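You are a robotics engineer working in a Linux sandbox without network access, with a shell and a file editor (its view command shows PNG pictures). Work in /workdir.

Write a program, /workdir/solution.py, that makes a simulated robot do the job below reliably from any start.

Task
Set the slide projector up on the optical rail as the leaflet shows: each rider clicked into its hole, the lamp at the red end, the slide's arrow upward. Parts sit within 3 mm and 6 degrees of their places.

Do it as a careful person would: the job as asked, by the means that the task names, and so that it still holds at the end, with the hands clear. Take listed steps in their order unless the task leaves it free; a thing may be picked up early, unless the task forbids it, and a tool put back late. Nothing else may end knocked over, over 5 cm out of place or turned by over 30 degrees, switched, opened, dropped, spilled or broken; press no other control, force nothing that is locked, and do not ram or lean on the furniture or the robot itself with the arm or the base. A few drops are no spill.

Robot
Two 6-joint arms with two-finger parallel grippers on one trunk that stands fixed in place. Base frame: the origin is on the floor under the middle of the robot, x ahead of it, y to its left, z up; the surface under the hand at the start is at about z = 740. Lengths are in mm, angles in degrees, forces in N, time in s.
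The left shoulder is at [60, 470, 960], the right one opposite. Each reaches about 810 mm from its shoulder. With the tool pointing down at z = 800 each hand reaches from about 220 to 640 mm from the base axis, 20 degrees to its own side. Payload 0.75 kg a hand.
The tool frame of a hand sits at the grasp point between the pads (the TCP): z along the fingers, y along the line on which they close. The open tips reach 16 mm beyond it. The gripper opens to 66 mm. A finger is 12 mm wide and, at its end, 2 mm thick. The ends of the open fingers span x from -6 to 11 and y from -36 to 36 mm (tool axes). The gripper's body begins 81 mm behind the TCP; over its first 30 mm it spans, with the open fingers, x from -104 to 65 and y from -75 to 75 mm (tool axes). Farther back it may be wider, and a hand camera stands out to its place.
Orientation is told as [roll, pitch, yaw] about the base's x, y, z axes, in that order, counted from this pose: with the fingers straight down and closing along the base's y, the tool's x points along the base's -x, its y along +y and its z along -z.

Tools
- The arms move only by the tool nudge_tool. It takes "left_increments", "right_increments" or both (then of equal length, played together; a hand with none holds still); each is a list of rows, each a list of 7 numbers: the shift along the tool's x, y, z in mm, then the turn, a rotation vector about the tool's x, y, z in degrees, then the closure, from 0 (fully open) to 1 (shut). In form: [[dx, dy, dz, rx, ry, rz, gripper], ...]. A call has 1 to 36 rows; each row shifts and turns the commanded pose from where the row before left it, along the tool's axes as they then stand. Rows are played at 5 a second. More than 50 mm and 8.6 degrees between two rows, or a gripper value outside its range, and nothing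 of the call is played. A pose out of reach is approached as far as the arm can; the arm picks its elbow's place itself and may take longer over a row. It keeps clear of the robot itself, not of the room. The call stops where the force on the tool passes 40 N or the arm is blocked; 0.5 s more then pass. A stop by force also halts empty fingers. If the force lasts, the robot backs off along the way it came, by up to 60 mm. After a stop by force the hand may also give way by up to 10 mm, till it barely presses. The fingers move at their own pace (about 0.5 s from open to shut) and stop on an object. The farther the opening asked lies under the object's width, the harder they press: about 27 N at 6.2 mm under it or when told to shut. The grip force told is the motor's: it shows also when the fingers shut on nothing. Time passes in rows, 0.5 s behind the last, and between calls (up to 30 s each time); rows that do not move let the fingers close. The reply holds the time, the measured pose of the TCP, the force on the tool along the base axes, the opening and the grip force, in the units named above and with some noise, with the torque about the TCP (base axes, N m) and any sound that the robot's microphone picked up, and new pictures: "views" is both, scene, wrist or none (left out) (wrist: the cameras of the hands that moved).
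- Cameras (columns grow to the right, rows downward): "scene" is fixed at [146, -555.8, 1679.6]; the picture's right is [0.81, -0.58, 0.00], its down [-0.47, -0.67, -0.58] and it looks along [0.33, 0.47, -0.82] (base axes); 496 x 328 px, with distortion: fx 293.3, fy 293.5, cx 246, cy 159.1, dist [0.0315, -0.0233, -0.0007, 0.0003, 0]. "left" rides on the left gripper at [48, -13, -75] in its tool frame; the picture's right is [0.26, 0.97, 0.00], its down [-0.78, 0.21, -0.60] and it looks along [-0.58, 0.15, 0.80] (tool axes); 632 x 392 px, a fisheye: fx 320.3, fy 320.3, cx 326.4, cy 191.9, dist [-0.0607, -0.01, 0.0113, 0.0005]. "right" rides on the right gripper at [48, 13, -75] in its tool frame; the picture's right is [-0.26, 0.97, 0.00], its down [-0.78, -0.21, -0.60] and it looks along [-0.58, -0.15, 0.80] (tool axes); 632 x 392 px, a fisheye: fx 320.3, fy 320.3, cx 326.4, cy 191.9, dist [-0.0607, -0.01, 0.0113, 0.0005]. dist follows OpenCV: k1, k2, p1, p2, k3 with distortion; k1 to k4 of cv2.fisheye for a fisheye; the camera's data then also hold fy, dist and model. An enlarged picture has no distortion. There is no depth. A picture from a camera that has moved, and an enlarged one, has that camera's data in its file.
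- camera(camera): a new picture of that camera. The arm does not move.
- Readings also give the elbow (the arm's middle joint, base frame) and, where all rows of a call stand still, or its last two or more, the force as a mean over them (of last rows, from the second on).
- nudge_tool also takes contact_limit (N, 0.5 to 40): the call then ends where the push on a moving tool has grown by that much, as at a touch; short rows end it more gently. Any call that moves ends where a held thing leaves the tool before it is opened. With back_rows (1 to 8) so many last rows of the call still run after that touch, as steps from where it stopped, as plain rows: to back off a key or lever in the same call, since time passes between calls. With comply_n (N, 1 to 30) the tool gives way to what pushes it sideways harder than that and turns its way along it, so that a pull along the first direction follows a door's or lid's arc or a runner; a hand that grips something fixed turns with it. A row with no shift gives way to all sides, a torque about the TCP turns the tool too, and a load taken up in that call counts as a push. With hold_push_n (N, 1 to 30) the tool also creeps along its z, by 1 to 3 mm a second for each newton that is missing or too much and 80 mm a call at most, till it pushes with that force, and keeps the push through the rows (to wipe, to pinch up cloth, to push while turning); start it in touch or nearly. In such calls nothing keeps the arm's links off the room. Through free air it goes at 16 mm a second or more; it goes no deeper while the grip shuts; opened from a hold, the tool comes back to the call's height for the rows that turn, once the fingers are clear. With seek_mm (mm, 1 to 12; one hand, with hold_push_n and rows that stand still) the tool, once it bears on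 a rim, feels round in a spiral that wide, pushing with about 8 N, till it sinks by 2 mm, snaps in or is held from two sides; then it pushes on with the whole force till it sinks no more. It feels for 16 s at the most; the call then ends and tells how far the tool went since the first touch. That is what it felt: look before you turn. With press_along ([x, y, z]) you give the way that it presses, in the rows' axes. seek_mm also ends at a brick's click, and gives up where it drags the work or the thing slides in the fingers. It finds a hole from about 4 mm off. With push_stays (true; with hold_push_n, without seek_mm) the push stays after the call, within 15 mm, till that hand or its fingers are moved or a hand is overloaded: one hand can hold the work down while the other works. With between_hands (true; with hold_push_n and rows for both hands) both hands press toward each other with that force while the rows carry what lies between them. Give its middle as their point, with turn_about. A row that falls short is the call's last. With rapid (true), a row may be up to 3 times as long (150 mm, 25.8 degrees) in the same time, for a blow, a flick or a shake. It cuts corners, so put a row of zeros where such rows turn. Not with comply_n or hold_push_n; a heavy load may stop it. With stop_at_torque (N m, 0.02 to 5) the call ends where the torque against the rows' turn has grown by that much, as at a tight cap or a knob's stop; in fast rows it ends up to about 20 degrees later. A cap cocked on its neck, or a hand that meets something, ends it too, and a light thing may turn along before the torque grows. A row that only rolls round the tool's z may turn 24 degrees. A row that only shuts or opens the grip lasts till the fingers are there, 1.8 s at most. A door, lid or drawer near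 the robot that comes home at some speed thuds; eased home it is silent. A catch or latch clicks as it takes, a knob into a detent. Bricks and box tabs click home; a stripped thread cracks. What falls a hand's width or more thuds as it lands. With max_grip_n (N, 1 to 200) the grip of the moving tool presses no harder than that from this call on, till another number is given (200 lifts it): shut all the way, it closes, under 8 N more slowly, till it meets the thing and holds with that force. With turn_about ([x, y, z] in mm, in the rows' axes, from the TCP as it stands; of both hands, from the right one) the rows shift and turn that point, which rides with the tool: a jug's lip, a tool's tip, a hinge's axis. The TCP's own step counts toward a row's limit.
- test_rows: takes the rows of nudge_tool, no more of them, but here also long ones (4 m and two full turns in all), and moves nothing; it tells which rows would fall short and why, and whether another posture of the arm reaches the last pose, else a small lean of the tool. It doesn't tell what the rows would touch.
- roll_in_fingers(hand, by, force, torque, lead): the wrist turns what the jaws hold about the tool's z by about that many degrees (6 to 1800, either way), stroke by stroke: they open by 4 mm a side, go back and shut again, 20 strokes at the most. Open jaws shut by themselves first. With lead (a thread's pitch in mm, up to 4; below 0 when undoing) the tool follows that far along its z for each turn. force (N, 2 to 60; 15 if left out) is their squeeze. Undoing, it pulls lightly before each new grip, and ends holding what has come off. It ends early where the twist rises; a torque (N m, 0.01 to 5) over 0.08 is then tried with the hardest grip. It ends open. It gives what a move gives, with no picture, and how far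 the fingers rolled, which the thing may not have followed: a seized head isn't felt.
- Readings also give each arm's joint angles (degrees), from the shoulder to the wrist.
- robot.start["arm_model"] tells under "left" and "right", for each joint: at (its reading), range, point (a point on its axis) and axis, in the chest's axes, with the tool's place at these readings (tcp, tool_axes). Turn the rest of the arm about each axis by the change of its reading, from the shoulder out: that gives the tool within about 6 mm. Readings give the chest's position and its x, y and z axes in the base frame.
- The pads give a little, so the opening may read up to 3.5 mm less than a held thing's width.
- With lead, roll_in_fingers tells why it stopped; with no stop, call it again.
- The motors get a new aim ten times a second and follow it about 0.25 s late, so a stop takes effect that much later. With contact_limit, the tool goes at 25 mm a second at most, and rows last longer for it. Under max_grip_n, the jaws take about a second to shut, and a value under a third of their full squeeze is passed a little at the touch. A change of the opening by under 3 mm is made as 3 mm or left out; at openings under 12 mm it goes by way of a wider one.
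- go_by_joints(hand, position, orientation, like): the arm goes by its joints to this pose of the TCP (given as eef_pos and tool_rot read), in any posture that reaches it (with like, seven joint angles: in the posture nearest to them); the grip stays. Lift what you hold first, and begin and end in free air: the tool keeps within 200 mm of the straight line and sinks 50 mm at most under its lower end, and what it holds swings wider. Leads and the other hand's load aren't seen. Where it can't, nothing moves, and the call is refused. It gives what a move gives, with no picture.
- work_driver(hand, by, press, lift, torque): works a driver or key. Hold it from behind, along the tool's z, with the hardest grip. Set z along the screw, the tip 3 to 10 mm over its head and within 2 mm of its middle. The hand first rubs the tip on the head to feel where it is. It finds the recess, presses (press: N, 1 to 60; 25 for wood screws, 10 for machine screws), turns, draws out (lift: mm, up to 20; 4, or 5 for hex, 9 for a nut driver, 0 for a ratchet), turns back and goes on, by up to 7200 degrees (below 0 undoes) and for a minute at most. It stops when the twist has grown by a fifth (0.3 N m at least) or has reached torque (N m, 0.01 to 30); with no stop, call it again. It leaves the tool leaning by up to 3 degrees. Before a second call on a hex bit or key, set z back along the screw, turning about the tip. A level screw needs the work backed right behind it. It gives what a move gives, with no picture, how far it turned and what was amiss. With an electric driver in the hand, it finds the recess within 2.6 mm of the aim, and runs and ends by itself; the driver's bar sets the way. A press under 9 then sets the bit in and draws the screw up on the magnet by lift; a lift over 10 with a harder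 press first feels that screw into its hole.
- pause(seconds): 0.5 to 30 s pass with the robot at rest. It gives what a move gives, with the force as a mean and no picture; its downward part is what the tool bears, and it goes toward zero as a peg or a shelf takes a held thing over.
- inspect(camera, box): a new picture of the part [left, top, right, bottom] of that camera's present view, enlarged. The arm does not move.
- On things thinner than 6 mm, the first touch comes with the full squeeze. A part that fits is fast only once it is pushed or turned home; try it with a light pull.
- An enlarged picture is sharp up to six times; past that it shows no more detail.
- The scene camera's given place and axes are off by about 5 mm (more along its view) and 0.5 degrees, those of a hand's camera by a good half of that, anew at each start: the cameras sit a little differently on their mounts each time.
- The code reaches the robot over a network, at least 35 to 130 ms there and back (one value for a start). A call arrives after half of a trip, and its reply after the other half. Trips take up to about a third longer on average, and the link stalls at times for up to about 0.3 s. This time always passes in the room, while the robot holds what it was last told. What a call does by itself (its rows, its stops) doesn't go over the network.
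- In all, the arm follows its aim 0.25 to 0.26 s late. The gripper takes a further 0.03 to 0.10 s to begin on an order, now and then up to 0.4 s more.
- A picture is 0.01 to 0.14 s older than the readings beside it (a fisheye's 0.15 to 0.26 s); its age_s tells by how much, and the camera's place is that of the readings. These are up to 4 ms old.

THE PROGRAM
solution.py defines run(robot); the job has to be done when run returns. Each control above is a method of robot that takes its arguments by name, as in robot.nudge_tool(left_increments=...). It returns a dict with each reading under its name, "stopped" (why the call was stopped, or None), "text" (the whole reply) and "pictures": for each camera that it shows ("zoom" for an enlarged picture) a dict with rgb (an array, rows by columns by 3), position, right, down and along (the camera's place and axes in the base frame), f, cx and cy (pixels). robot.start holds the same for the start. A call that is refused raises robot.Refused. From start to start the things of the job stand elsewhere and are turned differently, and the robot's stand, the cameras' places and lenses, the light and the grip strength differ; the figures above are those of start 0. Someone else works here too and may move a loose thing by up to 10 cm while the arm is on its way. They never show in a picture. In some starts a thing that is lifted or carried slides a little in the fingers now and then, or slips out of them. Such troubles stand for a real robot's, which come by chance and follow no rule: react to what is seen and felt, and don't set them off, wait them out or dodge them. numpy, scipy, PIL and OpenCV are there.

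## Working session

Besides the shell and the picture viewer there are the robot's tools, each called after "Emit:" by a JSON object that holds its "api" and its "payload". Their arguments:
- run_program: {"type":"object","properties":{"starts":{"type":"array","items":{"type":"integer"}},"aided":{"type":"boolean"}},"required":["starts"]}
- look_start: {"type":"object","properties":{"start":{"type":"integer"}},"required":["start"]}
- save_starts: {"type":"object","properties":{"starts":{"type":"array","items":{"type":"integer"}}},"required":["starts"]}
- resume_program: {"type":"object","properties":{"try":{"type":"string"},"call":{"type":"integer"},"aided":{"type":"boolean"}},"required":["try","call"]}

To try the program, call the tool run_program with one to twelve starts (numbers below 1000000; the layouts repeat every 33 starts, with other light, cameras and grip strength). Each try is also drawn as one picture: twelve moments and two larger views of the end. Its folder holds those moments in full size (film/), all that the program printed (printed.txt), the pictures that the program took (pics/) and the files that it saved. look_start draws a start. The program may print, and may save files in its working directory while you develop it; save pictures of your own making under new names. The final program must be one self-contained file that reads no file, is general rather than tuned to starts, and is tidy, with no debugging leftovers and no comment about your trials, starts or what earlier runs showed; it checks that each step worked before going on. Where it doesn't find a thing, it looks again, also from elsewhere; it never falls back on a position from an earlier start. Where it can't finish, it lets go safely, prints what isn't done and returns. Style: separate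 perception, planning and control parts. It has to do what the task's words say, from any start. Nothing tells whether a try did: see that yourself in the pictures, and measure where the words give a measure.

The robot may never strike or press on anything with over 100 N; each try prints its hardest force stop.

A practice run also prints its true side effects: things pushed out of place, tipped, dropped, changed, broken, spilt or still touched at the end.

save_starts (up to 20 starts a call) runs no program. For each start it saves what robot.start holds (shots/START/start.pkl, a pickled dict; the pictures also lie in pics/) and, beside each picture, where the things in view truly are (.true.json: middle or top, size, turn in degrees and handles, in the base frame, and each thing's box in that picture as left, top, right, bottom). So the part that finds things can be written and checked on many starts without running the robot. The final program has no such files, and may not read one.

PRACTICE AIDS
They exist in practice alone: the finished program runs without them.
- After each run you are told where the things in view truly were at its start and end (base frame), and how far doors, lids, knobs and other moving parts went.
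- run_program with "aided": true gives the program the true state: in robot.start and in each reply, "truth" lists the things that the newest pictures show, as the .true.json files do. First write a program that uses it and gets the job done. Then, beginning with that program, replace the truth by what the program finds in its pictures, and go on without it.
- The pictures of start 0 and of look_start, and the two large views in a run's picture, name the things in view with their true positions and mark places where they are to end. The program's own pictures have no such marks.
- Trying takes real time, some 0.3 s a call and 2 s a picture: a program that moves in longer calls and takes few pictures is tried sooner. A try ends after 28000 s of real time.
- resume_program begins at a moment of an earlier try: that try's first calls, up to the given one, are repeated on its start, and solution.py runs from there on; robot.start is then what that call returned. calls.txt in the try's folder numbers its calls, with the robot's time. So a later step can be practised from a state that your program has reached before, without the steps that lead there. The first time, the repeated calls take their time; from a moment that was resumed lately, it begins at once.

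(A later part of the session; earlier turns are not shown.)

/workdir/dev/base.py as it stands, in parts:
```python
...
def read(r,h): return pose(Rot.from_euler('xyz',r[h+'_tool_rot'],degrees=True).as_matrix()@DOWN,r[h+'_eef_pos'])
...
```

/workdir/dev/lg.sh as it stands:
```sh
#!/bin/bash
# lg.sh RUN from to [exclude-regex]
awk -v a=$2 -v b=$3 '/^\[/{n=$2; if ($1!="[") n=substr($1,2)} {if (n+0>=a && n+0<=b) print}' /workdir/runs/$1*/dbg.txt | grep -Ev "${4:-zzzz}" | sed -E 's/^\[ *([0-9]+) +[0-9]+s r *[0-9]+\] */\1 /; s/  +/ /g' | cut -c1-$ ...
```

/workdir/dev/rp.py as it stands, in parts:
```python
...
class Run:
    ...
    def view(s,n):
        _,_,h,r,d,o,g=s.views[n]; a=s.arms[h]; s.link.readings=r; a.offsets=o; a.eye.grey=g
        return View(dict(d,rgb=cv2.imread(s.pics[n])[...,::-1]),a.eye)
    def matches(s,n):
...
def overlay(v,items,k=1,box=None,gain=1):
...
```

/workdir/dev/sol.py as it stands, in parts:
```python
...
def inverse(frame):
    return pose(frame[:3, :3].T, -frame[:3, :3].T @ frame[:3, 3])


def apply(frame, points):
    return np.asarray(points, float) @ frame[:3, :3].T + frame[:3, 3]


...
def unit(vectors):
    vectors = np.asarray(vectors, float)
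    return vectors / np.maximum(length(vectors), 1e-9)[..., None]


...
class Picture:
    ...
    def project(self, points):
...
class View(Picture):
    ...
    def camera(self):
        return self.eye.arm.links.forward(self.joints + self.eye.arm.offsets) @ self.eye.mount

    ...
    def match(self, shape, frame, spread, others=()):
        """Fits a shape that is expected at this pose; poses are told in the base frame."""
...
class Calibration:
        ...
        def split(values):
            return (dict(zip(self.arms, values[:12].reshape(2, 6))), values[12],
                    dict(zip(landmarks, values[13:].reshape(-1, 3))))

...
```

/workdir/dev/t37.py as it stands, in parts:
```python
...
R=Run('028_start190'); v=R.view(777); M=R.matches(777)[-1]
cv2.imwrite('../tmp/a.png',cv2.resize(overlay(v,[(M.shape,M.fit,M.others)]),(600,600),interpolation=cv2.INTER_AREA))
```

```bash
cd /workdir; W=150 dev/lg.sh 029_start190 291 334 'match' | cut -c1-150; echo; grep -n "TRUE\|SEATED" runs/029_start190/dbg.txt | head -5 | cut -c1-150
```

```text
291 STOP stopped in row 4 (left hand): the force on the tool passed its limit at 40 N (the readings ('left', [56.8, 47.2, 0.0, 63.0, -5.5, 63.9, 62.3]
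292 TROUBLE the left arm fell short of its aim: stopped in row 4 (left hand): the force on the tool passed its limit at 40 N (the readings are from af
293 fingers 27 -> 26.6
294 travel [-1.7 0.6 -0.9] 0.1 slack [0.14, 0.76, 0.38]
294 plan rider [ 480.6 -230.5 769.1] 0.1 right pinch 1 slant 8 q [ 33 40 84 -9 58 109] -> rider at station 4 right pinch 1 slant 8 q [54 42 76 -7 57 5
294 plan rider [ 527. -512.4 760.1] 0.1 right pinch 1 slant 7 q [-4 35 95 -5 43 29] -> rider at station 4 right pinch 1 slant 7 q [54 42 76 -7 57 58]
295 travel [ 0.9 -0.8 1.1] 0.7 slack [0.14, 0.76, 0.38]
296 fingers 66 -> 66.0
297 travel [ 0.1 -0.4 -2.1] 0.3 slack [0.14, 0.76, 0.38]
298 travel [3.4 0.1 4.6] 0.5 slack [0.11, 0.8, 0.46]
299 fingers 48 -> 48.0
300 travel [3.3 0.2 2.3] 0.7 slack [0.11, 0.8, 0.46]
302 travel [ 4.4 -0. 5.7] 0.7 slack [0.11, 0.8, 0.46]
303 inch z792.7 [0.3 0.7 0.1] F [1.6 0.3 2.8]
304 inch z779.8 [-1. -1. 0.2] F [1.2 0.4 2.6]
305 inch z770.9 [ 0.3 0.4 -1.1] F [-5.8 -0.4 0.2]
306 inch z765.9 [0.9 0.8 1.1] F [-5.2 1.2 1.9]
307 fingers 0 -> 31.0
307 gripped 31.0 pad [-1.1 0.4 27.1]
308 inch z748.4 [ 1.2 -0.8 -0.6] F [-0.5 0.4 -3.7]
309 inch z757.1 [-2.2 -0.1 -1.6] F [ 7.3 -1.2 -3.2]
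310 inch z765.7 [2.1 0.2 0.1] F [ 0.3 -0.5 -4.5]
311 plan rider [ 530.5 -512.1 786. ] held 0.0 right pinch 1 slant 6 q [-4 33 93 -5 49 29] -> rider at station 4 right pinch 1 slant 8 q [54 42 76 -7 5
312 travel [3.5 0.5 7.8] 0.9 slack [0.12, 0.81, 0.5]
314 travel [ 5.1 -1.4 5.9] 0.8 slack [0.12, 0.81, 0.5]
316 travel [ 6.1 -0.2 6.2] 1.0 slack [0.12, 0.81, 0.5]
318 inch z786.0 [-2.6 -0.8 -0.5] F [ 4.6 4.8 -1. ]
319 inch z781.1 [-0.3 -0. 0.8] F [1.2 3.2 0.2]
320 inch z778.7 [0. 0.3 1.4] F [-0.4 0.1 1.8]
321 inch z777.4 [0.1 0.4 0.2] F [-1. -1.8 1.4]
322 inch z773.1 [ 0.1 -1.1 0.1] F [-4.1 -5.5 1.3]
323 inch z768.7 [ 0.1 -0.1 1.5] F [-4.3 -4.9 4.8]
324 inch z767.8 [ 0.4 -0.1 0.8] F [-5.4 -6.6 6.8]
324 offer IN [ 0.4 -0.1 7.3] F [-5.4 -6.6 6.8] spot [ 0.1 -0.1 9. ]
325 lean 13 [386. -59.4 768.5] F [-1.5 0.3 2.8]
326 lean 22 [385.9 -59.4 767.5] F [ 1.8 4.6 11.2]
327 heard: snap
327 lean 29 [385.6 -59.4 762.7] F [ 3.1 3.9 15. ]
328 lean 29 [385.7 -59.3 762.2] F [ 0.5 1.1 19.6]
329 lean 2 [385.6 -59.3 762.3] F [-2.2 -2.6 -3.5]
329 home True [-0.2 -0.2 1.1] F [-2.2 -2.6 -3.5]
330 fingers 48 -> 48.1
331 travel [ 5.7 -0.3 5. ] 1.0 slack [0.11, 0.81, 0.47]
332 SEATED rider at station 4 gap 0.0 clicked lean [-0.1 -0.6]
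333 TRUE rider at station 4 4 rid1 [ 0.5 -0.1 1. ] t2
333 plan rider [ 480.6 -230.5 769.1] 0.1 right pinch 1 slant 15 q [ 24 38 88 19 53 -96] -> rider at station 5 right pinch 1 slant 15 q [ 40 39 83 10 6
334 travel [ 5.1 -1. 3.8] 0.8 slack [0.11, 0.81, 0.47]

208:[ 174  283s r 343] SEATED rider at station 1 gap 0.0 clicked lean [-0.7  0.1]
209:[ 175  283s r 344] TRUE rider at station 1 1
254:[ 209  322s r 387] SEATED rider at station 2 gap 0.0 clicked lean [-0.5 -0.5]
255:[ 210  322s r 387] TRUE rider at station 2 2 rid2 [ 0.5 -0.4  0. ] t1
298:[ 243  367s r 445] SEATED rider at station 3 gap 0.7  lean [-2.3 -1.5]
```

```bash
cd /workdir; grep -n "TRUE\|SEATED" runs/029_start235/dbg.txt | head -3 | cut -c1-150;  W=150 dev/lg.sh 029_start235 205 252 'fingers|travel' | cut -c1-150
```

```text
221:[ 161  266s r 334] SEATED rider at station 1 gap 0.0 clicked lean [-0.1 -0.8]
222:[ 162  266s r 335] TRUE rider at station 1 1
342:[ 251  371s r 460] SEATED rider at station 2 gap 0.0 clicked lean [-0.  -0.5]
205 inch z768.5 [ 0.6 -2.1 2.2] F [ 1.3 -4.3 1.8]
206 lean 9 [359.1 -31. 770.6] F [ 3.3 -6.4 10.6]
207 lean 12 [359.2 -31. 770.5] F [ 0.1 -0.2 14.3]
207 offer IN [ 0.8 -2.1 8.5] F [ 0.1 -0.2 14.3] spot [ 0.6 -2.1 8.7]
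208 lean 13 [359.1 -30.9 770.5] F [-2.9 3.8 13.1]
209 lean 22 [359.2 -31. 770.5] F [-0.6 3.3 19.7]
210 lean 30 [359.5 -31. 769.5] F [ 2.4 -3.8 28.4]
211 lean 30 [359.9 -30.8 768.8] F [ 1.6 -2.9 29.9]
212 lean 30 [359.5 -31.1 768.1] F [-2.3 4.6 29.3]
213 lean 30 [359.6 -31. 766.9] F [ 1.6 -2.3 29.2]
214 lean 2 [359.4 -30.9 767.2] F [ 3.1 -7. 6.3]
214 home True [ 0.9 -2.1 5.3] F [ 3.1 -7. 6.3]
217 match #217 assembly sup 0.70 n 133 [ 0.1 -0.1 0.5 -0. -0. 0.2]
217 match #217 rider sup 0.58 n 104 col 0.64 [ 0.9 -0.4 4.5 0.3 10.5 0. ]
217 PUT rider [358.8 -24.6 788.4] tilt 10
217 TROUBLE the rider at station 2 is not in its seat
217 plan rider [300.9 159.2 764.5] inf left pinch 0 slant 166 q [ 46 103 50 147 155 -8] -> rider at station 2 left pinch 0 slant -0 q [ 59 112 11 -180
217 plan rider [300.9 159.2 764.5] inf left pinch 0 slant 166 q [ 46 103 50 147 155 -8] -> rider at station 2 left pinch 0 slant -0 q [ 59 112 11 -180
217 plan rider [358.8 -24.6 788.4] 0.1 left pinch 0 slant 18 q [ 55 46 70 14 50 -42] -> rider at station 2 left pinch 0 slant 7 q [ 58 53 55 4 65 -34]
217 plan rider [ 463.5 -272.3 770.1] inf left pinch 0 slant 180 q [ 62 104 11 180 115 61] -> rider at station 2 left pinch 0 slant -0 q [ 59 112 11 -1
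217 plan rider [ 339.2 -330.5 769.9] inf left pinch 0 slant -180 q [ 71 104 11 180 115 69] -> rider at station 2 left pinch 0 slant -0 q [ 59 112 11 -
221 match #221 rider sup 0.80 n 78 col 0.45 [-2.2 -0.1 1.6 -0.2 2.2 -0.4]
223 inch z821.4 [-0.2 -0.7 0.5] F [-4.1 6.4 0.8]
224 inch z809.2 [-0.2 1.4 -0.7] F [-3.1 5.2 1.1]
225 inch z800.8 [-0.9 -0.2 0.6] F [-3.7 6.9 0.8]
226 inch z796.1 [ 0.3 -0.2 -0.1] F [-3.5 5.7 2.1]
227 gripped 43.6 pad [-0.2 -0.3 25.9]
228 inch z779.4 [ 2. -2.1 0.8] F [-2.4 3.3 -1.8]
229 inch z788.1 [ 0.3 1.2 -4.9] F [ 0.5 0.2 -4.6]
230 inch z796.7 [1. 0.2 2. ] F [ 5.2 -6.1 -2.6]
231 match #231 rider sup 0.82 n 68 col 0.64 [-0.1 -0.3 -0.7 0.9 0.2 -0.1]
231 plan rider [360.4 -26.2 817.6] held 0.0 left pinch 0 slant 18 q [ 55 43 68 14 54 -42] -> rider at station 2 left pinch 0 slant 6 q [ 58 54 54 3 67
233 match #233 rider sup 0.71 n 66 col 0.69 [ 0.2 0.3 -0.5 0.3 -1. -0.1]
233 match #233 assembly sup 0.77 n 120 [-0.1 0.4 0.7 -0. 0.6 -0.2]
235 match #235 rider sup 0.77 n 68 col 0.48 [-0.1 -0.2 0.2 -0.2 0.2 0.2]
235 match #235 assembly sup 0.82 n 142 [ 0. 0.2 -0.6 0.1 -0.2 0.1]
236 inch z784.8 [ 1.3 -1.3 -0.3] F [-5. 8.6 1. ]
237 inch z780.7 [-0.1 0.6 1.6] F [ 3.1 -4.9 0.4]
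238 inch z778.7 [-0.1 0.9 -0.5] F [ 1.8 -2.6 0.5]
239 inch z777.3 [ 0.2 0.2 -1. ] F [ 2.1 -3. 0.7]
240 inch z771.8 [-0.2 -0.2 1.3] F [ 2.1 -1.6 2.8]
241 inch z768.6 [-0.2 -1. 2.5] F [-3.5 5.7 3.4]
242 inch z768.2 [ 0.4 -0.5 1.1] F [-2.7 6.3 5.7]
243 lean 9 [359.1 -29.5 767.4] F [ 2.2 -4.3 6.3]
243 offer IN [ 0.2 -0.5 5.8] F [ 2.2 -4.3 6.3] spot [-0.2 -1. 9.4]
244 lean 13 [359.2 -29.5 766.1] F [-0.9 1.9 12.4]
245 lean 22 [359. -29.7 764.8] F [ 3.5 -5.8 17.8]
246 heard: snap
246 lean 29 [358.7 -29.2 761.2] F [ 4.6 -9.5 24.6]
247 lean 29 [359. -29.3 759.8] F [ 1.1 -2. 28.5]
248 lean 2 [358.8 -29.4 760.1] F [ 4.3 -5.6 6.8]
248 home True [-0.1 -0.4 -1.6] F [ 4.3 -5.6 6.8]
251 match #251 assembly sup 0.86 n 100 [ 0.1 -0.7 0.8 0.1 0.5 0.2]
251 match #251 rider sup 0.86 n 76 col 0.54 [-0.2 -0.1 -0.5 -0.3 0.5 -0.2]
251 SEATED rider at station 2 gap 0.0 clicked lean [-0. -0.5]
252 TRUE rider at station 2 2 rid1 [0.5 0. 1. ] t2
252 plan rider [300.9 159.2 764.5] 0.6 right pinch 0 slant 26 q [ 67 63 42 8 49 -53] -> rider at station 3 right pinch 0 slant 23 q [ 46 32 100 28 35 
```

```bash
cd /workdir; sed -n 289,296p runs/029_start190/calls.txt | cut -c1-200; grep -n "STOP" -B12 -A6 runs/029_start235/dbg.txt | head -24 | cut -c1-190; grep "STOP" runs/029_start190/dbg.txt | cut -c100-
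```

```text
289 420.8 s nudge_tool
290 422.0 s nudge_tool
291 423.8 s nudge_tool
292 424.6 s go_by_joints
293 425.7 s nudge_tool
294 427.9 s nudge_tool
295 432.3 s nudge_tool
296 433.5 s nudge_tool
152-[ 109  200s r 265]       fingers 46 -> 45.9
153-[ 110  201s r 266]       travel [-0.9 -0.2 -0. ] 0.2 slack [0.13, 0.8, 0.47]
154-[ 111  201s r 267]     match #111 rail sup 0.82 n 136 col 0.50 [ 0.4  0.5  1.8  0.1 -0.7 -0.1]
155-[ 112  203s r 268]       travel [-2.2  0.3  0.6] 0.2 slack [0.13, 0.8, 0.47]
156-[ 113  204s r 269]       inch z788.5 [ 0.8 -0.8  0.4] F [-5.  -4.   2.1]
157-[ 114  204s r 270]       inch z775.9 [ 0.5 -0.4  0.1] F [-4.4 -4.9  1.4]
158-[ 115  205s r 271]       inch z767.2 [-0.1  1.  -0. ] F [-3.8 -4.7  2.8]
159-[ 116  206s r 271]       inch z762.3 [ 0.2 -0.2 -0.1] F [-4.6 -3.4  2.6]
160-[ 117  207s r 272]       fingers 0 -> 30.0
161-[ 117  207s r 272]   gripped 30.0 pad [ 0.2  0.2 20.9]
162-[ 118  210s r 276]       travel [ 2.9 -6.9 -7.7] 1.4 slack [0.13, 0.8, 0.47]
163-[ 119  211s r 277]       inch z766.5 [ 2.  -7.2  1.1] F [ 1.7 -7.1  5.1]
164:[ 120  212s r 279]     STOP stopped in row 2 (right hand): the force on the tool passed its limit at 43 N (the reading ('right', [47.0, 34.3, 0.0, 99.0, 15.3, 38.0, -53.1], [356.4, -104.
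165-[ 121  213s r 284] TROUBLE the right arm fell short of its aim: stopped in row 2 (right hand): the force on the tool passed its limit at 43 N (the readings are from after the stop); the 
166-[ 122  215s r 285]       fingers 46 -> 45.9
167-[ 123  217s r 287]       travel [-0.2  0.  -1.2] 0.1 slack [0.13, 0.74, 0.47]
168-[ 124  220s r 288]       travel [ 1.1  0.9 -0.4] 0.4 slack [0.13, 0.74, 0.47]
169-[ 125  222s r 289]       fingers 66 -> 66.0
170-[ 126  223s r 290]       travel [ 0.   0.3 -0.7] 0.2 slack [0.13, 0.74, 0.47]
--
738-[ 563  732s r 878]       travel [-1.3 -0.4  1.7] 0.2 slack [0.15, 0.73, 0.58]
739-[ 564  733s r 878]       inch z815.6 [ 0.5 -0.5  0.9] F [-0.2 -0.1  1.6]
740-[ 565  734s r 879]       inch z802.6 [-0.7  0.7 -1. ] F [-7.9 -3.4  0.1]
741-[ 566  735s r 879]       inch z793.6 [-0.3  0.8  0.4] F [-8.6 -2.4  0.6]
 40 N (the readings ('left', [56.8, 47.2, 0.0, 63.0, -5.5, 63.9, 62.3], [382.5, 8.2, 818.5], [-1.1, 0.3, 5.0])
```

```bash
cd /workdir; cat > dev/t39.py <<'E'
import sys,re,glob
for d in sorted(glob.glob('/workdir/runs/'+sys.argv[1])):
    last={}
    for l in open(d+'/dbg.txt'):
        m=re.match(r'\[ *(\d+).*TRUE (.*?) at station (\d)',l)
        if not m: continue
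        now={int(s):(float(v.split()[-1]),int(t)) for s,v,t in re.findall(r'rid(\d) \[(.*?)\] t(\d+)',l)}
        st=int(m[3])
        for s in list(last)+[st]:
            cur=now.get(s,(0,0))
            if s in last and (cur[1]-last[s][1]>=2 or cur[0]>last[s][0] or cur[1]>=2>last[s][1]): print(d[-12:],m[1],m[2],st,': rider',s,last[s],'->',cur)
            last[s]=cur
E
python3 dev/t39.py '02[89]*'; cd dev; python3 ov.py 029_start190 278,281,313,315 1 4 2>&1 | tail -3
```

```text
028_start165 773 yellow filter 1 : rider 1 (0, 0) -> (2.0, 5)
028_start177 541 holder 3 : rider 3 (0.0, 1) -> (0.0, 2)
028_start190 774 blue lens 2 : rider 2 (1.0, 1) -> (1.0, 2)
028_start194 411 rider 5 : rider 3 (0, 0) -> (1.0, 1)
028_start197 374 rider 5 : rider 1 (0, 0) -> (1.0, 1)
029_start190 333 rider 4 : rider 1 (0, 0) -> (1.0, 2)
029_start190 586 yellow filter 1 : rider 1 (1.0, 1) -> (1.0, 2)
029_start194 532 holder 3 : rider 3 (0, 0) -> (1.0, 2)
029_start232 301 rider 4 : rider 2 (0, 0) -> (1.0, 2)
029_start235 252 rider 2 : rider 1 (0, 0) -> (1.0, 2)
029_start235 510 holder 2 : rider 5 (0, 0) -> (1.0, 2)
    assert len(views)==len(pics),(len(views),len(pics))
           ^^^^^^^^^^^^^^^^^^^^^
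AssertionError: (135, 152)
```

```bash
cd /workdir; for s in 028_start194 028_start197 029_start232 029_start235 029_start194; do echo == $s; grep "TRUE\|SEATED rider" runs/$s/dbg.txt | head -16 | python3 -c "
import sys,re
for l in sys.stdin:
    if 'SEATED' in l: print('   vis',l.split('lean')[1].strip(),end=' ')
    else: print(l[1:5],re.search(r'TRUE (.*?station \d \d+)',l)[1].replace('at station ',''),*['r%s z%s t%s'%(s,v.split()[-1],t) for s,v,t in re.findall(r'rid(\d) \[(.*?)\] t(\d+)',l)],sep=' | ')
"; done
```

```text
== 028_start194
== 028_start197
== 029_start232
   vis [-0.2 -0.3]  190 | rider 1 1
   vis [-0.1 -0.1]  226 | rider 2 2
   vis [-0.7 -0.5]  263 | rider 3 3
   vis [0.4 0. ]  301 | rider 4 4 | r2 z1. t2
   vis [ 0.2 -0.4]  338 | rider 5 5 | r2 z1. t2
 374 | lamp 1 6 | r2 z1. t2
 419 | holder 2 7 | r2 z0. t1 | r4 z0. t1
 449 | holder 3 7 | r2 z0. t1 | r4 z0. t1
 486 | holder 4 9 | r2 z0. t1 | r4 z0. t1
 549 | screen 5 10 | r2 z0. t1 | r4 z0. t1
 588 | yellow filter 1 11 | r2 z0. t1 | r4 z0. t1
== 029_start235
   vis [-0.1 -0.8]  162 | rider 1 1
   vis [-0.  -0.5]  252 | rider 2 2 | r1 z1. t2
   vis [ 0.9 -0.4]  290 | rider 3 3 | r1 z1. t2 | r3 z0. t1
   vis [ 0.1 -0.2]  324 | rider 4 4 | r1 z1. t2 | r3 z0. t1
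   vis [-0.2 -1.6]  361 | rider 5 5 | r1 z1. t2 | r3 z0. t1 | r5 z0. t1
   vis [ 0.  -0.2]  380 | rider 5 5 | r1 z1. t2 | r3 z0. t1
 470 | lamp 1 6 | r1 z1. t1 | r3 z0. t1
 510 | holder 2 7 | r1 z1. t1 | r3 z0. t1 | r5 z1. t2
 555 | holder 3 8 | r1 z1. t1 | r5 z1. t1
 630 | holder 4 9 | r1 z1. t1 | r5 z1. t1
== 029_start194
   vis [-0.8 -0.2]  231 | rider 1 1
   vis [-0.3 -1.2]  265 | rider 2 2 | r2 z-0. t1
   vis [-0.6 -0.1]  324 | rider 3 3 | r2 z-0. t1
   vis [ 0.7 -0.3]  356 | rider 4 4 | r2 z-0. t1 | r4 z-0. t1
   vis [-0.1 -0.2]  389 | rider 5 5 | r2 z-0. t1 | r4 z-0. t1
 424 | holder 2 5 | r2 z-0. t1
 456 | lamp 1 6 | r2 z-0. t1
 497 | holder 2 7 | r2 z-0. t1
 532 | holder 3 8 | r2 z-0. t1 | r3 z1. t2
 589 | holder 4 9 | r2 z-0. t1 | r3 z1. t2
 625 | screen 5 10 | r2 z-0. t1 | r3 z1. t2Traceback (most recent call last):
  File "<string>", line 4, in <module>
    if 'SEATED' in l: print('   vis',l.split('lean')[1].strip(),end=' ')
                                     ~~~~~~~~~~~~~~~^^^
IndexError: list index out of range
Traceback (most recent call last):
  File "<string>", line 4, in <module>
    if 'SEATED' in l: print('   vis',l.split('lean')[1].strip(),end=' ')
                                     ~~~~~~~~~~~~~~~^^^
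IndexError: list index out of range
```

```bash
cd /workdir; cat > dev/t40.py <<'E'
import sys,re,glob
for d in sorted(glob.glob('/workdir/runs/'+sys.argv[1])):
    L=open(d+'/dbg.txt').read().split('\n'); end=next((l for l in L if 'TRUE END' in l),''); out=[]; mins=[]
    k=max(i for i,l in enumerate(L) if re.search(r'match #\d+ rail sup',l))
    for i,l in enumerate(L[k:],k):
        m=re.search(r'column (\d) lean (.*) sup (.*)',l)
        if m:
            t=re.findall(r'(?:hou|len|sli|scr)%s \[(.*?)\] t(\d+)'%m[1],end)
            out.append('%s%s%s %s'%(m[1],m[2].replace('  ',' '),m[3][1:],'T(%s)'%','.join(t[0][0].split()[:2]) if t else ''))
        m=re.search(r'match #\d+ ([a-z ]+) sup (\S+) n (\d+)',l)
        if m and m[1] not in('assembly','rail'): mins.append((float(m[2])*int(m[3])/(int(m[3])+5),m[1]))
    print(d[-3:],*sorted(out),'| min %.2f %s'%min(mins))
E
python3 dev/t40.py '029*'; W=150 dev/lg.sh 029_start233 734 750 'travel|inch|fingers|match' | cut -c1-120;  W=150 dev/lg.sh 029_start231 664 680 'travel|inch|fingers|match' | cut -c1-120
```

```text
172 1[-0.2 0. ].85  2[ 0.1 -0.1].85  3[-0.1 -0.8].85 T(0.5,-0.8) 4[-0.7 0. ].89 T(-0.5,0.4) 5[-0.1 -0.1].90  | min 0.74 slide
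188 1[0.1 0.4].70  2[-0.1 0.1].77  3[-0.1 -0. ].72  4[-0.1 -0.1].87  5[0. 0.4].87  | min 0.70 lamp
190 1[-1.7 -0.2].83 T(-0.5,-0.4) 2[-0.2 0. ].86  3[-0.1 0.2].84 T(1.5,0.7) 4[ 0.3 -0.3].84  5[ 0.2 -0.5].86  | min 0.80 lamp
194 1[-0.3 -0.3].79  2[-0.6 -1. ].90 T(-0.5,-0.3) 3[-1.4 -1.1].86 T(-1.5,-0.8) 4[-1.2 -0.2].86 T(-1.5,0.5) 5[-0.3 -0.2].88  | min 0.80 lamp
197 1[-0.3 0.8].68  2[-0.1 -0. ].83  3[-0.4 -1. ].83 T(-0.5,-0.7) 4[-0.1 0.3].85  5[0. 0.1].88  | min 0.74 lamp
231 1[0.1 0.2].84  2[-0.9 0.3].87 T(-1.5,0.5) 3[-0.4 -0.5].86 T(-1.5,-0.4) 4[ 0.3 -0. ].86  5[-0.5 0.9].88 T(-0.5,0.9) | min 0.81 slide
232 1[-0.5 0.3].69  2[-0.8 -0.9].82 T(-0.5,-0.4) 3[ 0.6 -0.1].82  4[-1.1 0.2].84 T(-2.5,1.2) 5[ 0.1 -0.1].87  | min 0.75 lamp
233 1[-0.3 -0.1].80  2[-0.6 -0.6].84  3[-1.1 -0.7].82 T(-1.5,-0.8) 4[ 0. -0.1].86  5[ 0. -0.3].90  | min 0.76 lamp
234 1[-0.4 -0.2].73  2[ 1. -0.1].89 T(0.5,-0.2) 3[-0.6 0.1].83 T(-1.5,0.2) 4[-0.3 -0.2].86  5[0.1 0.2].87  | min 0.69 lamp
235 1[-1.2 -1. ].68 T(-0.5,-0.9) 2[-0.3 -0.1].87  3[-0.3 -0.3].86  4[-0.2 -0.1].86  5[-1.5 -0.1].89 T(-1.5,-0.1) | min 0.74 lamp
236 1[-0.4 0.1].72  2[ 0.1 -0.5].82  3[-0.2 -0.1].81  4[0.3 0.4].85  5[0.2 0.4].87  | min 0.75 lamp
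237 1[-0.1 -0.2].73 T(-0.5,-1.1) 2[-0.3 0.1].83  3[-0.4 -0.2].78  4[-0.2 0.2].82  5[-0.1 0. ].87  | min 0.75 lamp
734 TRUE red lens at station 4 14 fil1 [ 0.5 -0.7 1. ] t1 hol3 [-0.5 -0.8 -0. ] t1 sli3 [-1.5 -0.8 -0. ] t1 rid3 [ 0.5 -
734 INJECT ('tilt', 'slide', -0.45, 0)
736 column 3 lean [-1. -0.3] sup 0.77
743 lean 8 [-0.1 3.6] [389.2 -75.3 872. ] F [2. 0.2 6.2]
744 lean 14 [-0.1 6.3] [387.7 -72.2 871.9] F [3.5 1.1 9.5]
745 lean 2 [387.9 -72.6 872.1] F [3.4 3.1 4.4]
748 PUT slide [390.9 -79.5 848. ] tilt 0 slide at station 3 [ 0.4 -0.1 1.3 0.1 -0.1 -0.1] gap 1.3
748 SEATED slide at station 3 gap 1.3 lean [0. 0.]
749 TRUE slide at station 3 14 fil1 [ 0.5 -0.7 1. ] t1 hol3 [-0.5 -0.8 -0. ] t1 sli3 [-1.5 -0.8 -0. ] t1 rid3 [ 0.5 -0.8
664 TRUE red lens at station 4 14 hol2 [-0.5 0.5 0. ] t1 len2 [-1.5 0.4 0. ] t1 rid2 [-0.5 0.5 0. ] t1 hol3 [-0.5 -0.4 0
664 INJECT ('tilt', 'lamp', 0.5, 0)
667 column 1 lean [0. 0.1] sup 0.84
674 lean 8 [ 0. -4.] [364.3 41.2 874.4] F [-0.8 2. 7.1]
675 lean 14 [ 0. -7.] [362.9 40.1 874.8] F [-1.8 6.5 10.9]
676 lean 18 [ 0. -9.] [362.5 38.3 874.8] F [-1.1 5.9 14.3]
677 lean 22 [ 0. -11.] [362.2 36.8 874.9] F [-1.6 9. 17.1]
678 lean 25 [ 0. -12.5] [362. 35.1 875.1] F [-0.5 7.7 19.6]
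679 lean 2 [362.4 36.9 875.6] F [-1.7 3.1 -0.5]
```

```bash
cd /workdir; for d in runs/02[6-9]*; do echo -n "${d: -7}:$(grep -c 'heard: snap' $d/dbg.txt) "; done; echo; cat runs/02[6-9]*/dbg.txt | grep heard | cut -c20- | sort | uniq -c | sort -rn | head; W=150 dev/lg.sh 029_start197 340 470 'travel|inch|fingers|lean ' | cut -c1-170 | grep -v "plan rider" | tail -42
```

```text
tart132:5 tart133:5 tart134:5 tart135:5 tart137:5 tart138:5 tart139:5 tart140:5 tart142:5 tart143:5 tart145:5 tart155:5 tart136:5 tart146:5 tart147:5 tart148:5 tart149:5 tart150:5 tart151:5 tart152:5 tart153:5 tart154:5 tart156:5 tart188:5 tart165:5 tart172:4 tart177:5 tart190:5 tart191:5 tart192:5 tart193:5 tart194:5 tart195:5 tart196:5 tart197:5 tart221:5 tart172:5 tart188:5 tart190:5 tart194:5 tart197:5 tart231:5 tart232:5 tart233:5 tart234:5 tart235:5 tart236:5 tart237:5 
    239     heard: snap
      6     heard: thud
      1     heard: thud, thud
390 offer IN [-0.3 -0.2 15.4] F [-4.4 5.7 0.5] spot [-0.3 -0.2 15.4]
391 match #391 lamp sup 0.58 n 69 col 0.63 [-5. -0.5 -3.8 -0.2 1.2 -0.1]
398 home True [-0.2 -3.5 8.8] F [ 1.2 -1.6 -0.5]
401 match #401 assembly sup 0.88 n 43 [-0.4 0.3 -0.3 -0.2 -0.1 0. ]
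401 match #401 lamp sup 0.44 n 100 col 0.26 [ 0.3 0.3 -4.8 -1.1 0. 0.6]
401 TROUBLE the lamp at station 1 is not in its seat
403 recognise #403 lamp 0.47 [434. 44.9 772.7] tilt 170
403 recognise #403 lamp 0.64 [386. 75.5 818.1] tilt 16
403 recognise #403 lamp 0.47 [378.6 76.2 836.2] tilt 14
403 match #403 lamp sup 0.31 n 138 col 0.71 [-2.7 2.4 -2.3 0.6 3.1 -4. ]
405 recognise #405 lamp 0.47 [392.8 56.5 797.3] tilt 9
405 recognise #405 lamp 0.72 [385.5 74.8 817.7] tilt 17
405 recognise #405 lamp 0.64 [387.6 50.7 827.4] tilt 70
405 match #405 lamp sup 0.74 n 194 col 0.71 [ 0.4 1.5 -0.2 1.2 -1.3 1. ]
405 PUT lamp [385.4 74.9 817.8] tilt 17
407 match #407 lamp sup 0.88 n 68 col 0.59 [ 0.6 0.3 0.2 -0.1 0.5 0.1]
414 gripped 49.2 pad [-4.7 -1.1 62.1]
418 match #418 lamp sup 0.77 n 58 col 0.67 [-0.6 -1.3 -2.7 -0.4 -0.3 -0.4]
420 match #420 lamp sup 0.49 n 53 col 0.73 [ 0.2 2.2 -2.3 1. -0.2 -1.1]
420 match #420 lamp sup 0.52 n 53 col 0.60 [-11.9 0.2 2.5 -0.4 16.4 -1.7]
420 match #420 lamp sup 0.44 n 71 col 0.78 [-55.3 3.9 7.3 4.4 45.5 -2.9]
420 match #420 lamp sup 0.53 n 64 col 0.56 [ 48.1 2.8 6.1 4.1 -37.4 0.8]
427 recognise #427 lamp 0.60 [460.7 213. 772.4] tilt 90
427 match #427 lamp sup 0.28 n 150 col 0.03 [ 9.9 -2.8 0. 11.4 2.8 3.2]
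429 recognise #429 lamp 0.79 [459.9 211.6 773.5] tilt 93
429 match #429 lamp sup 0.78 n 152 col 0.97 [-0.5 -1.3 -0.3 0.1 -0.1 0.3]
429 PUT lamp [459.9 211.6 773.5] tilt 93
431 match #431 lamp sup 0.81 n 62 col 0.90 [ 1.5 -0.1 -2.4 -0.1 -2.9 0.1]
437 gripped 49.2 pad [-13.7 -0.4 50. ]
441 match #441 lamp sup 0.78 n 59 col 0.72 [-0.1 -1.1 0.3 -0.3 0. -0.1]
443 match #443 lamp sup 0.73 n 47 col 0.95 [-1.5 0.2 -1.3 0.2 2.4 0.2]
443 match #443 assembly sup 0.75 n 85 [ 2.9 1.3 0.6 0.1 -0.5 0.6]
445 match #445 lamp sup 0.77 n 61 col 0.92 [-0.2 0.2 0.2 0.3 -0.1 -0.2]
445 match #445 assembly sup 0.82 n 121 [-0.1 -0.5 -0.1 -0.1 -0. -0.4]
453 offer IN [-0.4 1.1 11.5] F [ 2.6 -4.5 3. ] spot [ 0.1 -0.1 15.6]
454 match #454 lamp sup 0.78 n 63 col 0.91 [ 0.7 0.1 0.2 0. -0.8 0.1]
458 home True [-0.2 0.6 0. ] F [-0.3 -1.4 1.8]
461 match #461 assembly sup 0.76 n 90 [-0.3 -0.3 0.8 -0. -0.2 -0.1]
461 match #461 lamp sup 0.81 n 76 col 0.93 [ 0.5 -0.2 0.1 -0.3 -1.6 -0. ]
461 PUT lamp [391.9 56.5 824.8] tilt 2 lamp at station 1 [ 0.5 -0.2 0.1 -0.3 -1.6 -0. ] gap 0.1
462 TRUE lamp at station 1 6 hou1 [-0.5 -0. -0. ] t1 rid2 [-0.5 0. -0. ] t1 rid3 [-0.5 0.3 -0. ] t1
467 match #467 holder sup 0.88 n 131 col 0.89 [ 1.4 -0.8 0.5 -0.2 -0.3 0.2]
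```

```bash
cd /workdir; W=190 dev/lg.sh 029_start197 355 399 'travel|fingers|lean ' | cut -c1-190 | grep -v "plan rider" | grep -v '^3[5-7]. inch'; cd dev; cat > ov2.py <<'E'
from rp import *
R=Run(sys.argv[1]); ims=[]; S=int(sys.argv[3]) if len(sys.argv)>3 else 420; C=int(sys.argv[4]) if len(sys.argv)>4 else 3
for n in map(int,sys.argv[2].split(',')):
    v=R.view(n); M=R.matches(n); names=[m.name for m in M]; M=[m for i,m in enumerate(M) if m.name=='assembly' or m.support==max(x.support for x in M if x.name==m.name)]
    k=S/v.rgb.shape[0]; im=overlay(v,[(m.shape,m.fit,m.others) for m in M],k); w=im.shape[1]; im=cv2.resize(im[:,max(0,(w-S)//2):][:,:S],(S,S)); cv2.putText(im,str(n),(3,15),0,.5,(0,255,255)); ims.append(im)
ims+=[ims[0]*0]*(-len(ims)%C)
cv2.imwrite('../tmp/a.png',np.vstack([np.hstack(ims[i:i+C]) for i in range(0,len(ims),C)]))
E
```

```text
355 home True [ 0.4 -0.3 -0.4] F [0.5 0.8 5.3]
358 match #358 assembly sup 0.95 n 41 [ 0. -0.1 1. -0.1 0.1 -0.1]
358 match #358 rider sup 0.87 n 76 col 0.72 [ 0.1 0. 0.3 -0.3 -0.3 0.2]
359 TRUE rider at station 5 5 rid2 [-0.5 0. -0. ] t1 rid3 [-0.5 0.3 -0. ] t1
359 plan lamp [357.9 537.7 764.9] 6.9 left pinch 1 slant 45 q [ -46 30 129 56 55 -155] -> lamp at station 1 HALT left pinch 1 slant -45 q [ 38 28 102 66 37 79]
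364 match #364 lamp sup 0.77 n 179 col 0.64 [ 0.4 0.7 -1.3 0. 0.2 0.1]
370 gripped 49.2 pad [-5.4 0.1 74.8]
374 match #374 lamp sup 0.41 n 112 col 0.38 [-1.2 0.8 0.7 0.2 -0.5 -0.1]
374 match #374 lamp sup 0.45 n 58 col 0.49 [-41.3 1. 2.6 0.3 26.1 0.5]
374 match #374 lamp sup 0.33 n 147 col 0.55 [-0.6 -0.3 -1.7 -0.3 -1.2 -0.6]
374 match #374 lamp sup 0.49 n 67 col 0.55 [-0.8 -3.4 -0.1 -3.1 1. -0.6]
375 plan lamp [359.2 536.5 792.5] held 5.7 left pinch 1 slant 45 q [ -45 25 129 52 58 -148] -> lamp at station 1 HALT left pinch 1 slant -45 q [ 39 28 103 66 36 79]
378 match #378 lamp sup 0.45 n 76 col 0.21 [-5. -4.6 -4.5 -3.2 3.2 2.2]
378 match #378 lamp sup 0.50 n 69 col 0.54 [-54.3 3.7 -0. 1.9 38.6 -0. ]
378 match #378 lamp sup 0.38 n 120 col 0.49 [ 0.7 0.4 11.6 -0.9 -1.5 4.7]
378 match #378 lamp sup 0.62 n 72 col 0.61 [ 14.9 -0.9 2.9 -1.5 -21. 0.3]
379 plan lamp [390.6 60.8 874.6] held 5.8 left pinch 1 slant -45 q [ 39 22 101 57 39 90] -> lamp at station 1 HALT left pinch 1 slant -45 q [ 39 28 103 66 36 79]
381 match #381 lamp sup 0.46 n 76 col 0.34 [-8.5 2. 1.7 0.8 5.2 -0.3]
381 match #381 lamp sup 0.52 n 66 col 0.67 [-59.7 -3.9 10.9 -2.7 44.5 0.8]
381 match #381 assembly sup 0.70 n 95 [ 1.8 -0.9 -0.3 0. -0.3 0.2]
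383 match #383 lamp sup 0.55 n 68 col 0.72 [ 0.1 -6.8 1.4 -4.3 -0.3 -1.5]
383 match #383 assembly sup 0.60 n 74 [-2. -0.4 0.6 -0.2 0.6 -0.2]
385 match #385 lamp sup 0.53 n 69 col 0.72 [-0. -0.1 -0.2 -0.1 0. 0.1]
385 match #385 assembly sup 0.62 n 79 [ 0. -0.3 -0.4 -0. 0.1 -0. ]
386 inch z808.2 [-0.2 1.4 1.8] F [ 2.1 -3. 1. ]
387 inch z805.0 [-0.6 0.9 -1. ] F [ 1.9 -1.2 -0.1]
388 inch z802.6 [0. 0.2 0. ] F [ 0.4 -0.5 0.4]
389 inch z798.2 [-0.3 -0.1 0.8] F [-2.3 2.5 0. ]
390 inch z794.4 [-0.3 -0.2 -0.5] F [-4.4 5.7 0.5]
390 offer IN [-0.3 -0.2 15.4] F [-4.4 5.7 0.5] spot [-0.3 -0.2 15.4]
391 match #391 lamp sup 0.58 n 69 col 0.63 [-5. -0.5 -3.8 -0.2 1.2 -0.1]
392 inch z783.1 [ 0.7 -5.6 6. ] F [ 5.3 -7. 7.2]
393 inch z782.0 [ 0.8 -5.4 7.1] F [ 5.7 -7.4 9. ]
398 home True [-0.2 -3.5 8.8] F [ 1.2 -1.6 -0.5]
```

```bash
cd /workdir/dev; python3 ov2.py 029_start197 364,374,378,381,383,420 420 3
```

```text
(no output)
```

View /workdir/tmp/a.png

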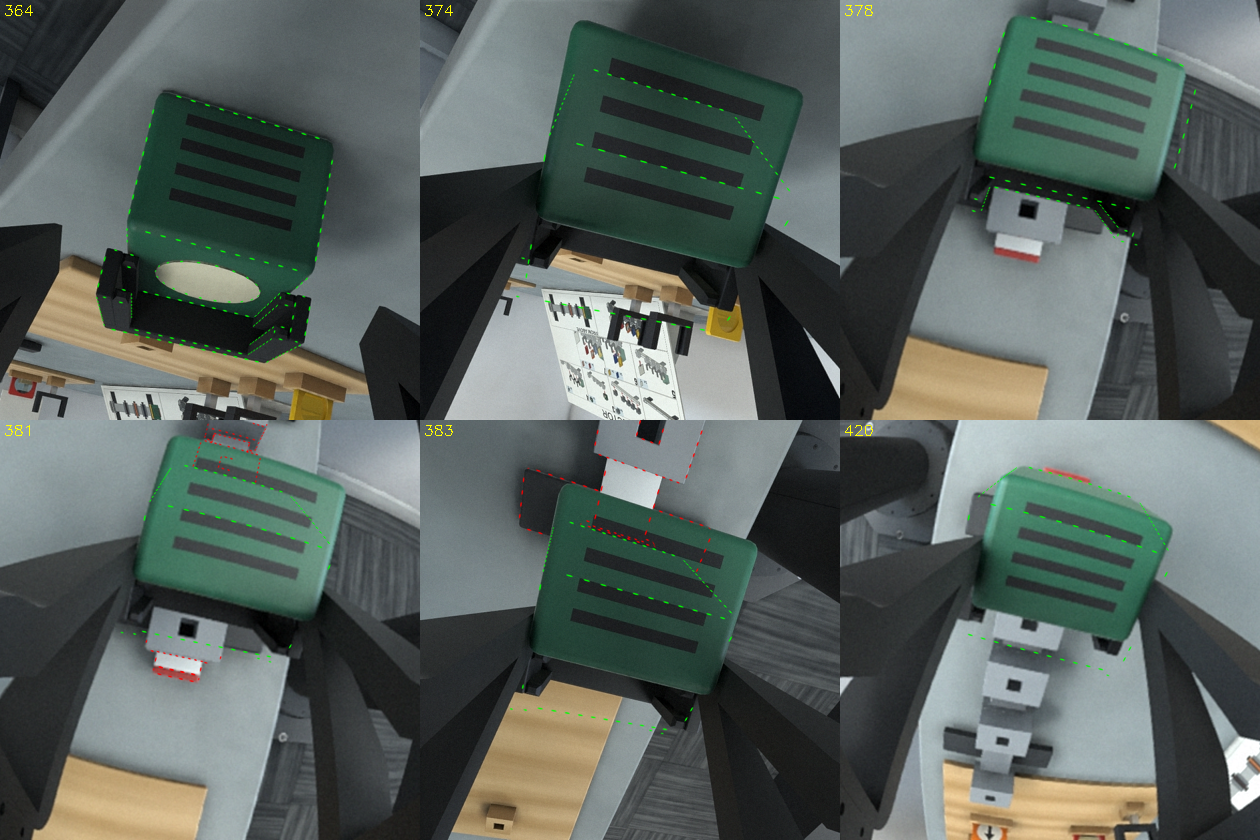

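```bash
cd /workdir/dev; cat > t41.py <<'E'
from rp import *
acc=[]
for d in sorted(glob.glob('../runs/029_start23*')):
    R=Run(d.split('/')[2])
    for n in sorted({e[1] for e in R.log if e[0]=='match' and isinstance(e[2],str) and e[2]=='lamp' and e[7]>.78}):
        v=R.view(n); F=[m for m in R.matches(n) if m.name=='lamp'][-1].fit
        e=apply(inverse(F),v.camera[:3,3])-(-6,0,92)
        if unit(e)[2]<.7 or v.focal<500: continue
        X,Y=np.meshgrid(np.arange(-30,18,.1),np.arange(-28,28,.1),indexing='ij')
        px=v.project(apply(inverse(v.camera)@F,np.stack([X,Y,0*X+92],-1))).astype('f4')
        im=cv2.remap(v.rgb[...,::-1].copy(),px,None,cv2.INTER_LINEAR); acc.append(im)
        g=im[...,1].astype(float); p=g[:,200:360].mean(1); dp=np.gradient(cv2.GaussianBlur(p[:,None],(0,0),3)[:,0])
        pk=[i for i in range(70,410) if abs(dp[i])==abs(dp[i-12:i+13]).max() and abs(dp[i])>.4*abs(dp[70:410]).max()]
        rows=p[70:410].argsort()[:60]+70; q=np.gradient(cv2.GaussianBlur(g[rows].mean(0)[:,None],(0,0),3)[:,0])
        print(d[-3:],n,unit(e),np.array(pk)/10-30,(60+q[60:200].argmin())/10-28,(360+q[360:500].argmax())/10-28)
E
python3 t41.py | cut -c1-140 | head -30
```

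```text
231 347 [0.49 0.1  0.87] [-20.7 -17.3 -13.6 -10.3  -6.6  -3.3   0.5   3.7] -16.2 16.1
231 357 [0.36 0.15 0.92] [-20.3 -17.  -13.3 -10.   -6.2  -3.    0.9   4. ] -16.2 16.1
231 361 [0.33 0.18 0.93] [-20.5 -17.2 -13.6 -10.3  -6.7  -3.5   0.3   3.4] -15.5 16.4
231 379 [0.51 0.11 0.85] [-20.4 -17.  -13.4 -10.   -6.3  -3.    0.7   4. ] -16.1 16.1
231 687 [-0.14 -0.66  0.74] [-20.  -16.9 -13.   -9.9  -6.   -2.9   1.    4.2] -15.7 16.6
232 706 [-0.47 -0.1   0.87] [-20.1 -16.9 -13.1  -9.9  -6.1  -2.9   0.9   4.1] -15.9 16.200000000000003
232 711 [-0.11 -0.67  0.74] [-20.1 -17.1 -13.1 -10.   -6.1  -3.    1.    4.1] -15.6 16.700000000000003
233 386 [0.5  0.12 0.86] [-20.7 -17.4 -13.7 -10.3  -6.6  -3.3   0.5   3.7] -16.2 16.1
233 396 [0.36 0.17 0.92] [-20.3 -17.  -13.3 -10.   -6.2  -3.    0.9   4. ] -16.2 16.1
233 407 [0.34 0.17 0.93] [-20.3 -17.  -13.2 -10.   -6.2  -2.9   0.9   4. ] -16.1 16.1
233 414 [0.54 0.12 0.83] [-20.3 -17.  -13.3 -10.   -6.3  -2.9   0.8   4.1] -16.1 16.1
233 762 [-0.13 -0.67  0.74] [-20.  -16.9 -13.   -9.9  -6.   -2.9   1.1   4.2] -15.6 16.6
234 398 [0.56 0.11 0.82] [-20.7 -17.4 -13.7 -10.3  -6.6  -3.3   0.5   3.8] -16.2 16.1
234 408 [0.55 0.12 0.83] [-20.7 -17.3 -13.6 -10.3  -6.6  -3.2   0.5   3.8] -16.2 16.1
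234 443 [0.47 0.1  0.88] [-20.4 -17.  -13.3 -10.   -6.3  -3.    0.7   4. ] -16.1 16.1
235 407 [0.39 0.11 0.92] [-20.5 -17.3 -13.5 -10.3  -6.4  -3.2   0.6   3.8] -16.2 16.1
235 417 [0.2  0.16 0.97] [-20.2 -17.  -13.2 -10.   -6.1  -3.    0.9   4. ] -16.2 16.1
235 461 [0.23 0.16 0.96] [-20.2 -16.9 -13.1  -9.9  -6.1  -2.9   1.    4.1] -16.2 16.1
235 469 [0.46 0.11 0.88] [-20.4 -17.1 -13.4 -10.   -6.3  -3.    0.7   4. ] -16.1 16.1
236 350 [ 0.46 -0.1   0.88] [-17.4 -13.7 -10.4  -6.6  -3.4   0.5   3.7] -16.1 16.299999999999997
236 352 [ 0.45 -0.11  0.88] [-17.5 -13.7 -10.4  -6.6  -3.4   0.4   3.7] -16.1 16.299999999999997
236 362 [ 0.41 -0.17  0.89] [-20.3 -17.  -13.3 -10.   -6.3  -3.    0.8   4. ] -16.0 16.299999999999997
236 704 [-0.11 -0.67  0.73] [-20.1 -17.1 -13.1 -10.   -6.   -3.    1.    4.1] -15.6 16.700000000000003
237 387 [-0.48 -0.1   0.87] [-20.1 -16.9 -13.1  -9.8  -6.1  -2.8   0.9   4.3] -16.1 16.200000000000003
237 415 [-0.46 -0.06  0.89] [-19.8 -16.6 -12.8  -9.6  -5.8  -2.6   1.2   4.5] -16.0 16.200000000000003
237 726 [-0.47 -0.07  0.88] [-20.  -16.8 -13.   -9.8  -6.1  -2.8   0.9   4.2] -16.0 16.1
237 731 [-0.12 -0.66  0.74] [-20.1 -17.1 -13.1 -10.   -6.1  -3.    1.    4.1] -15.7 16.700000000000003
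```

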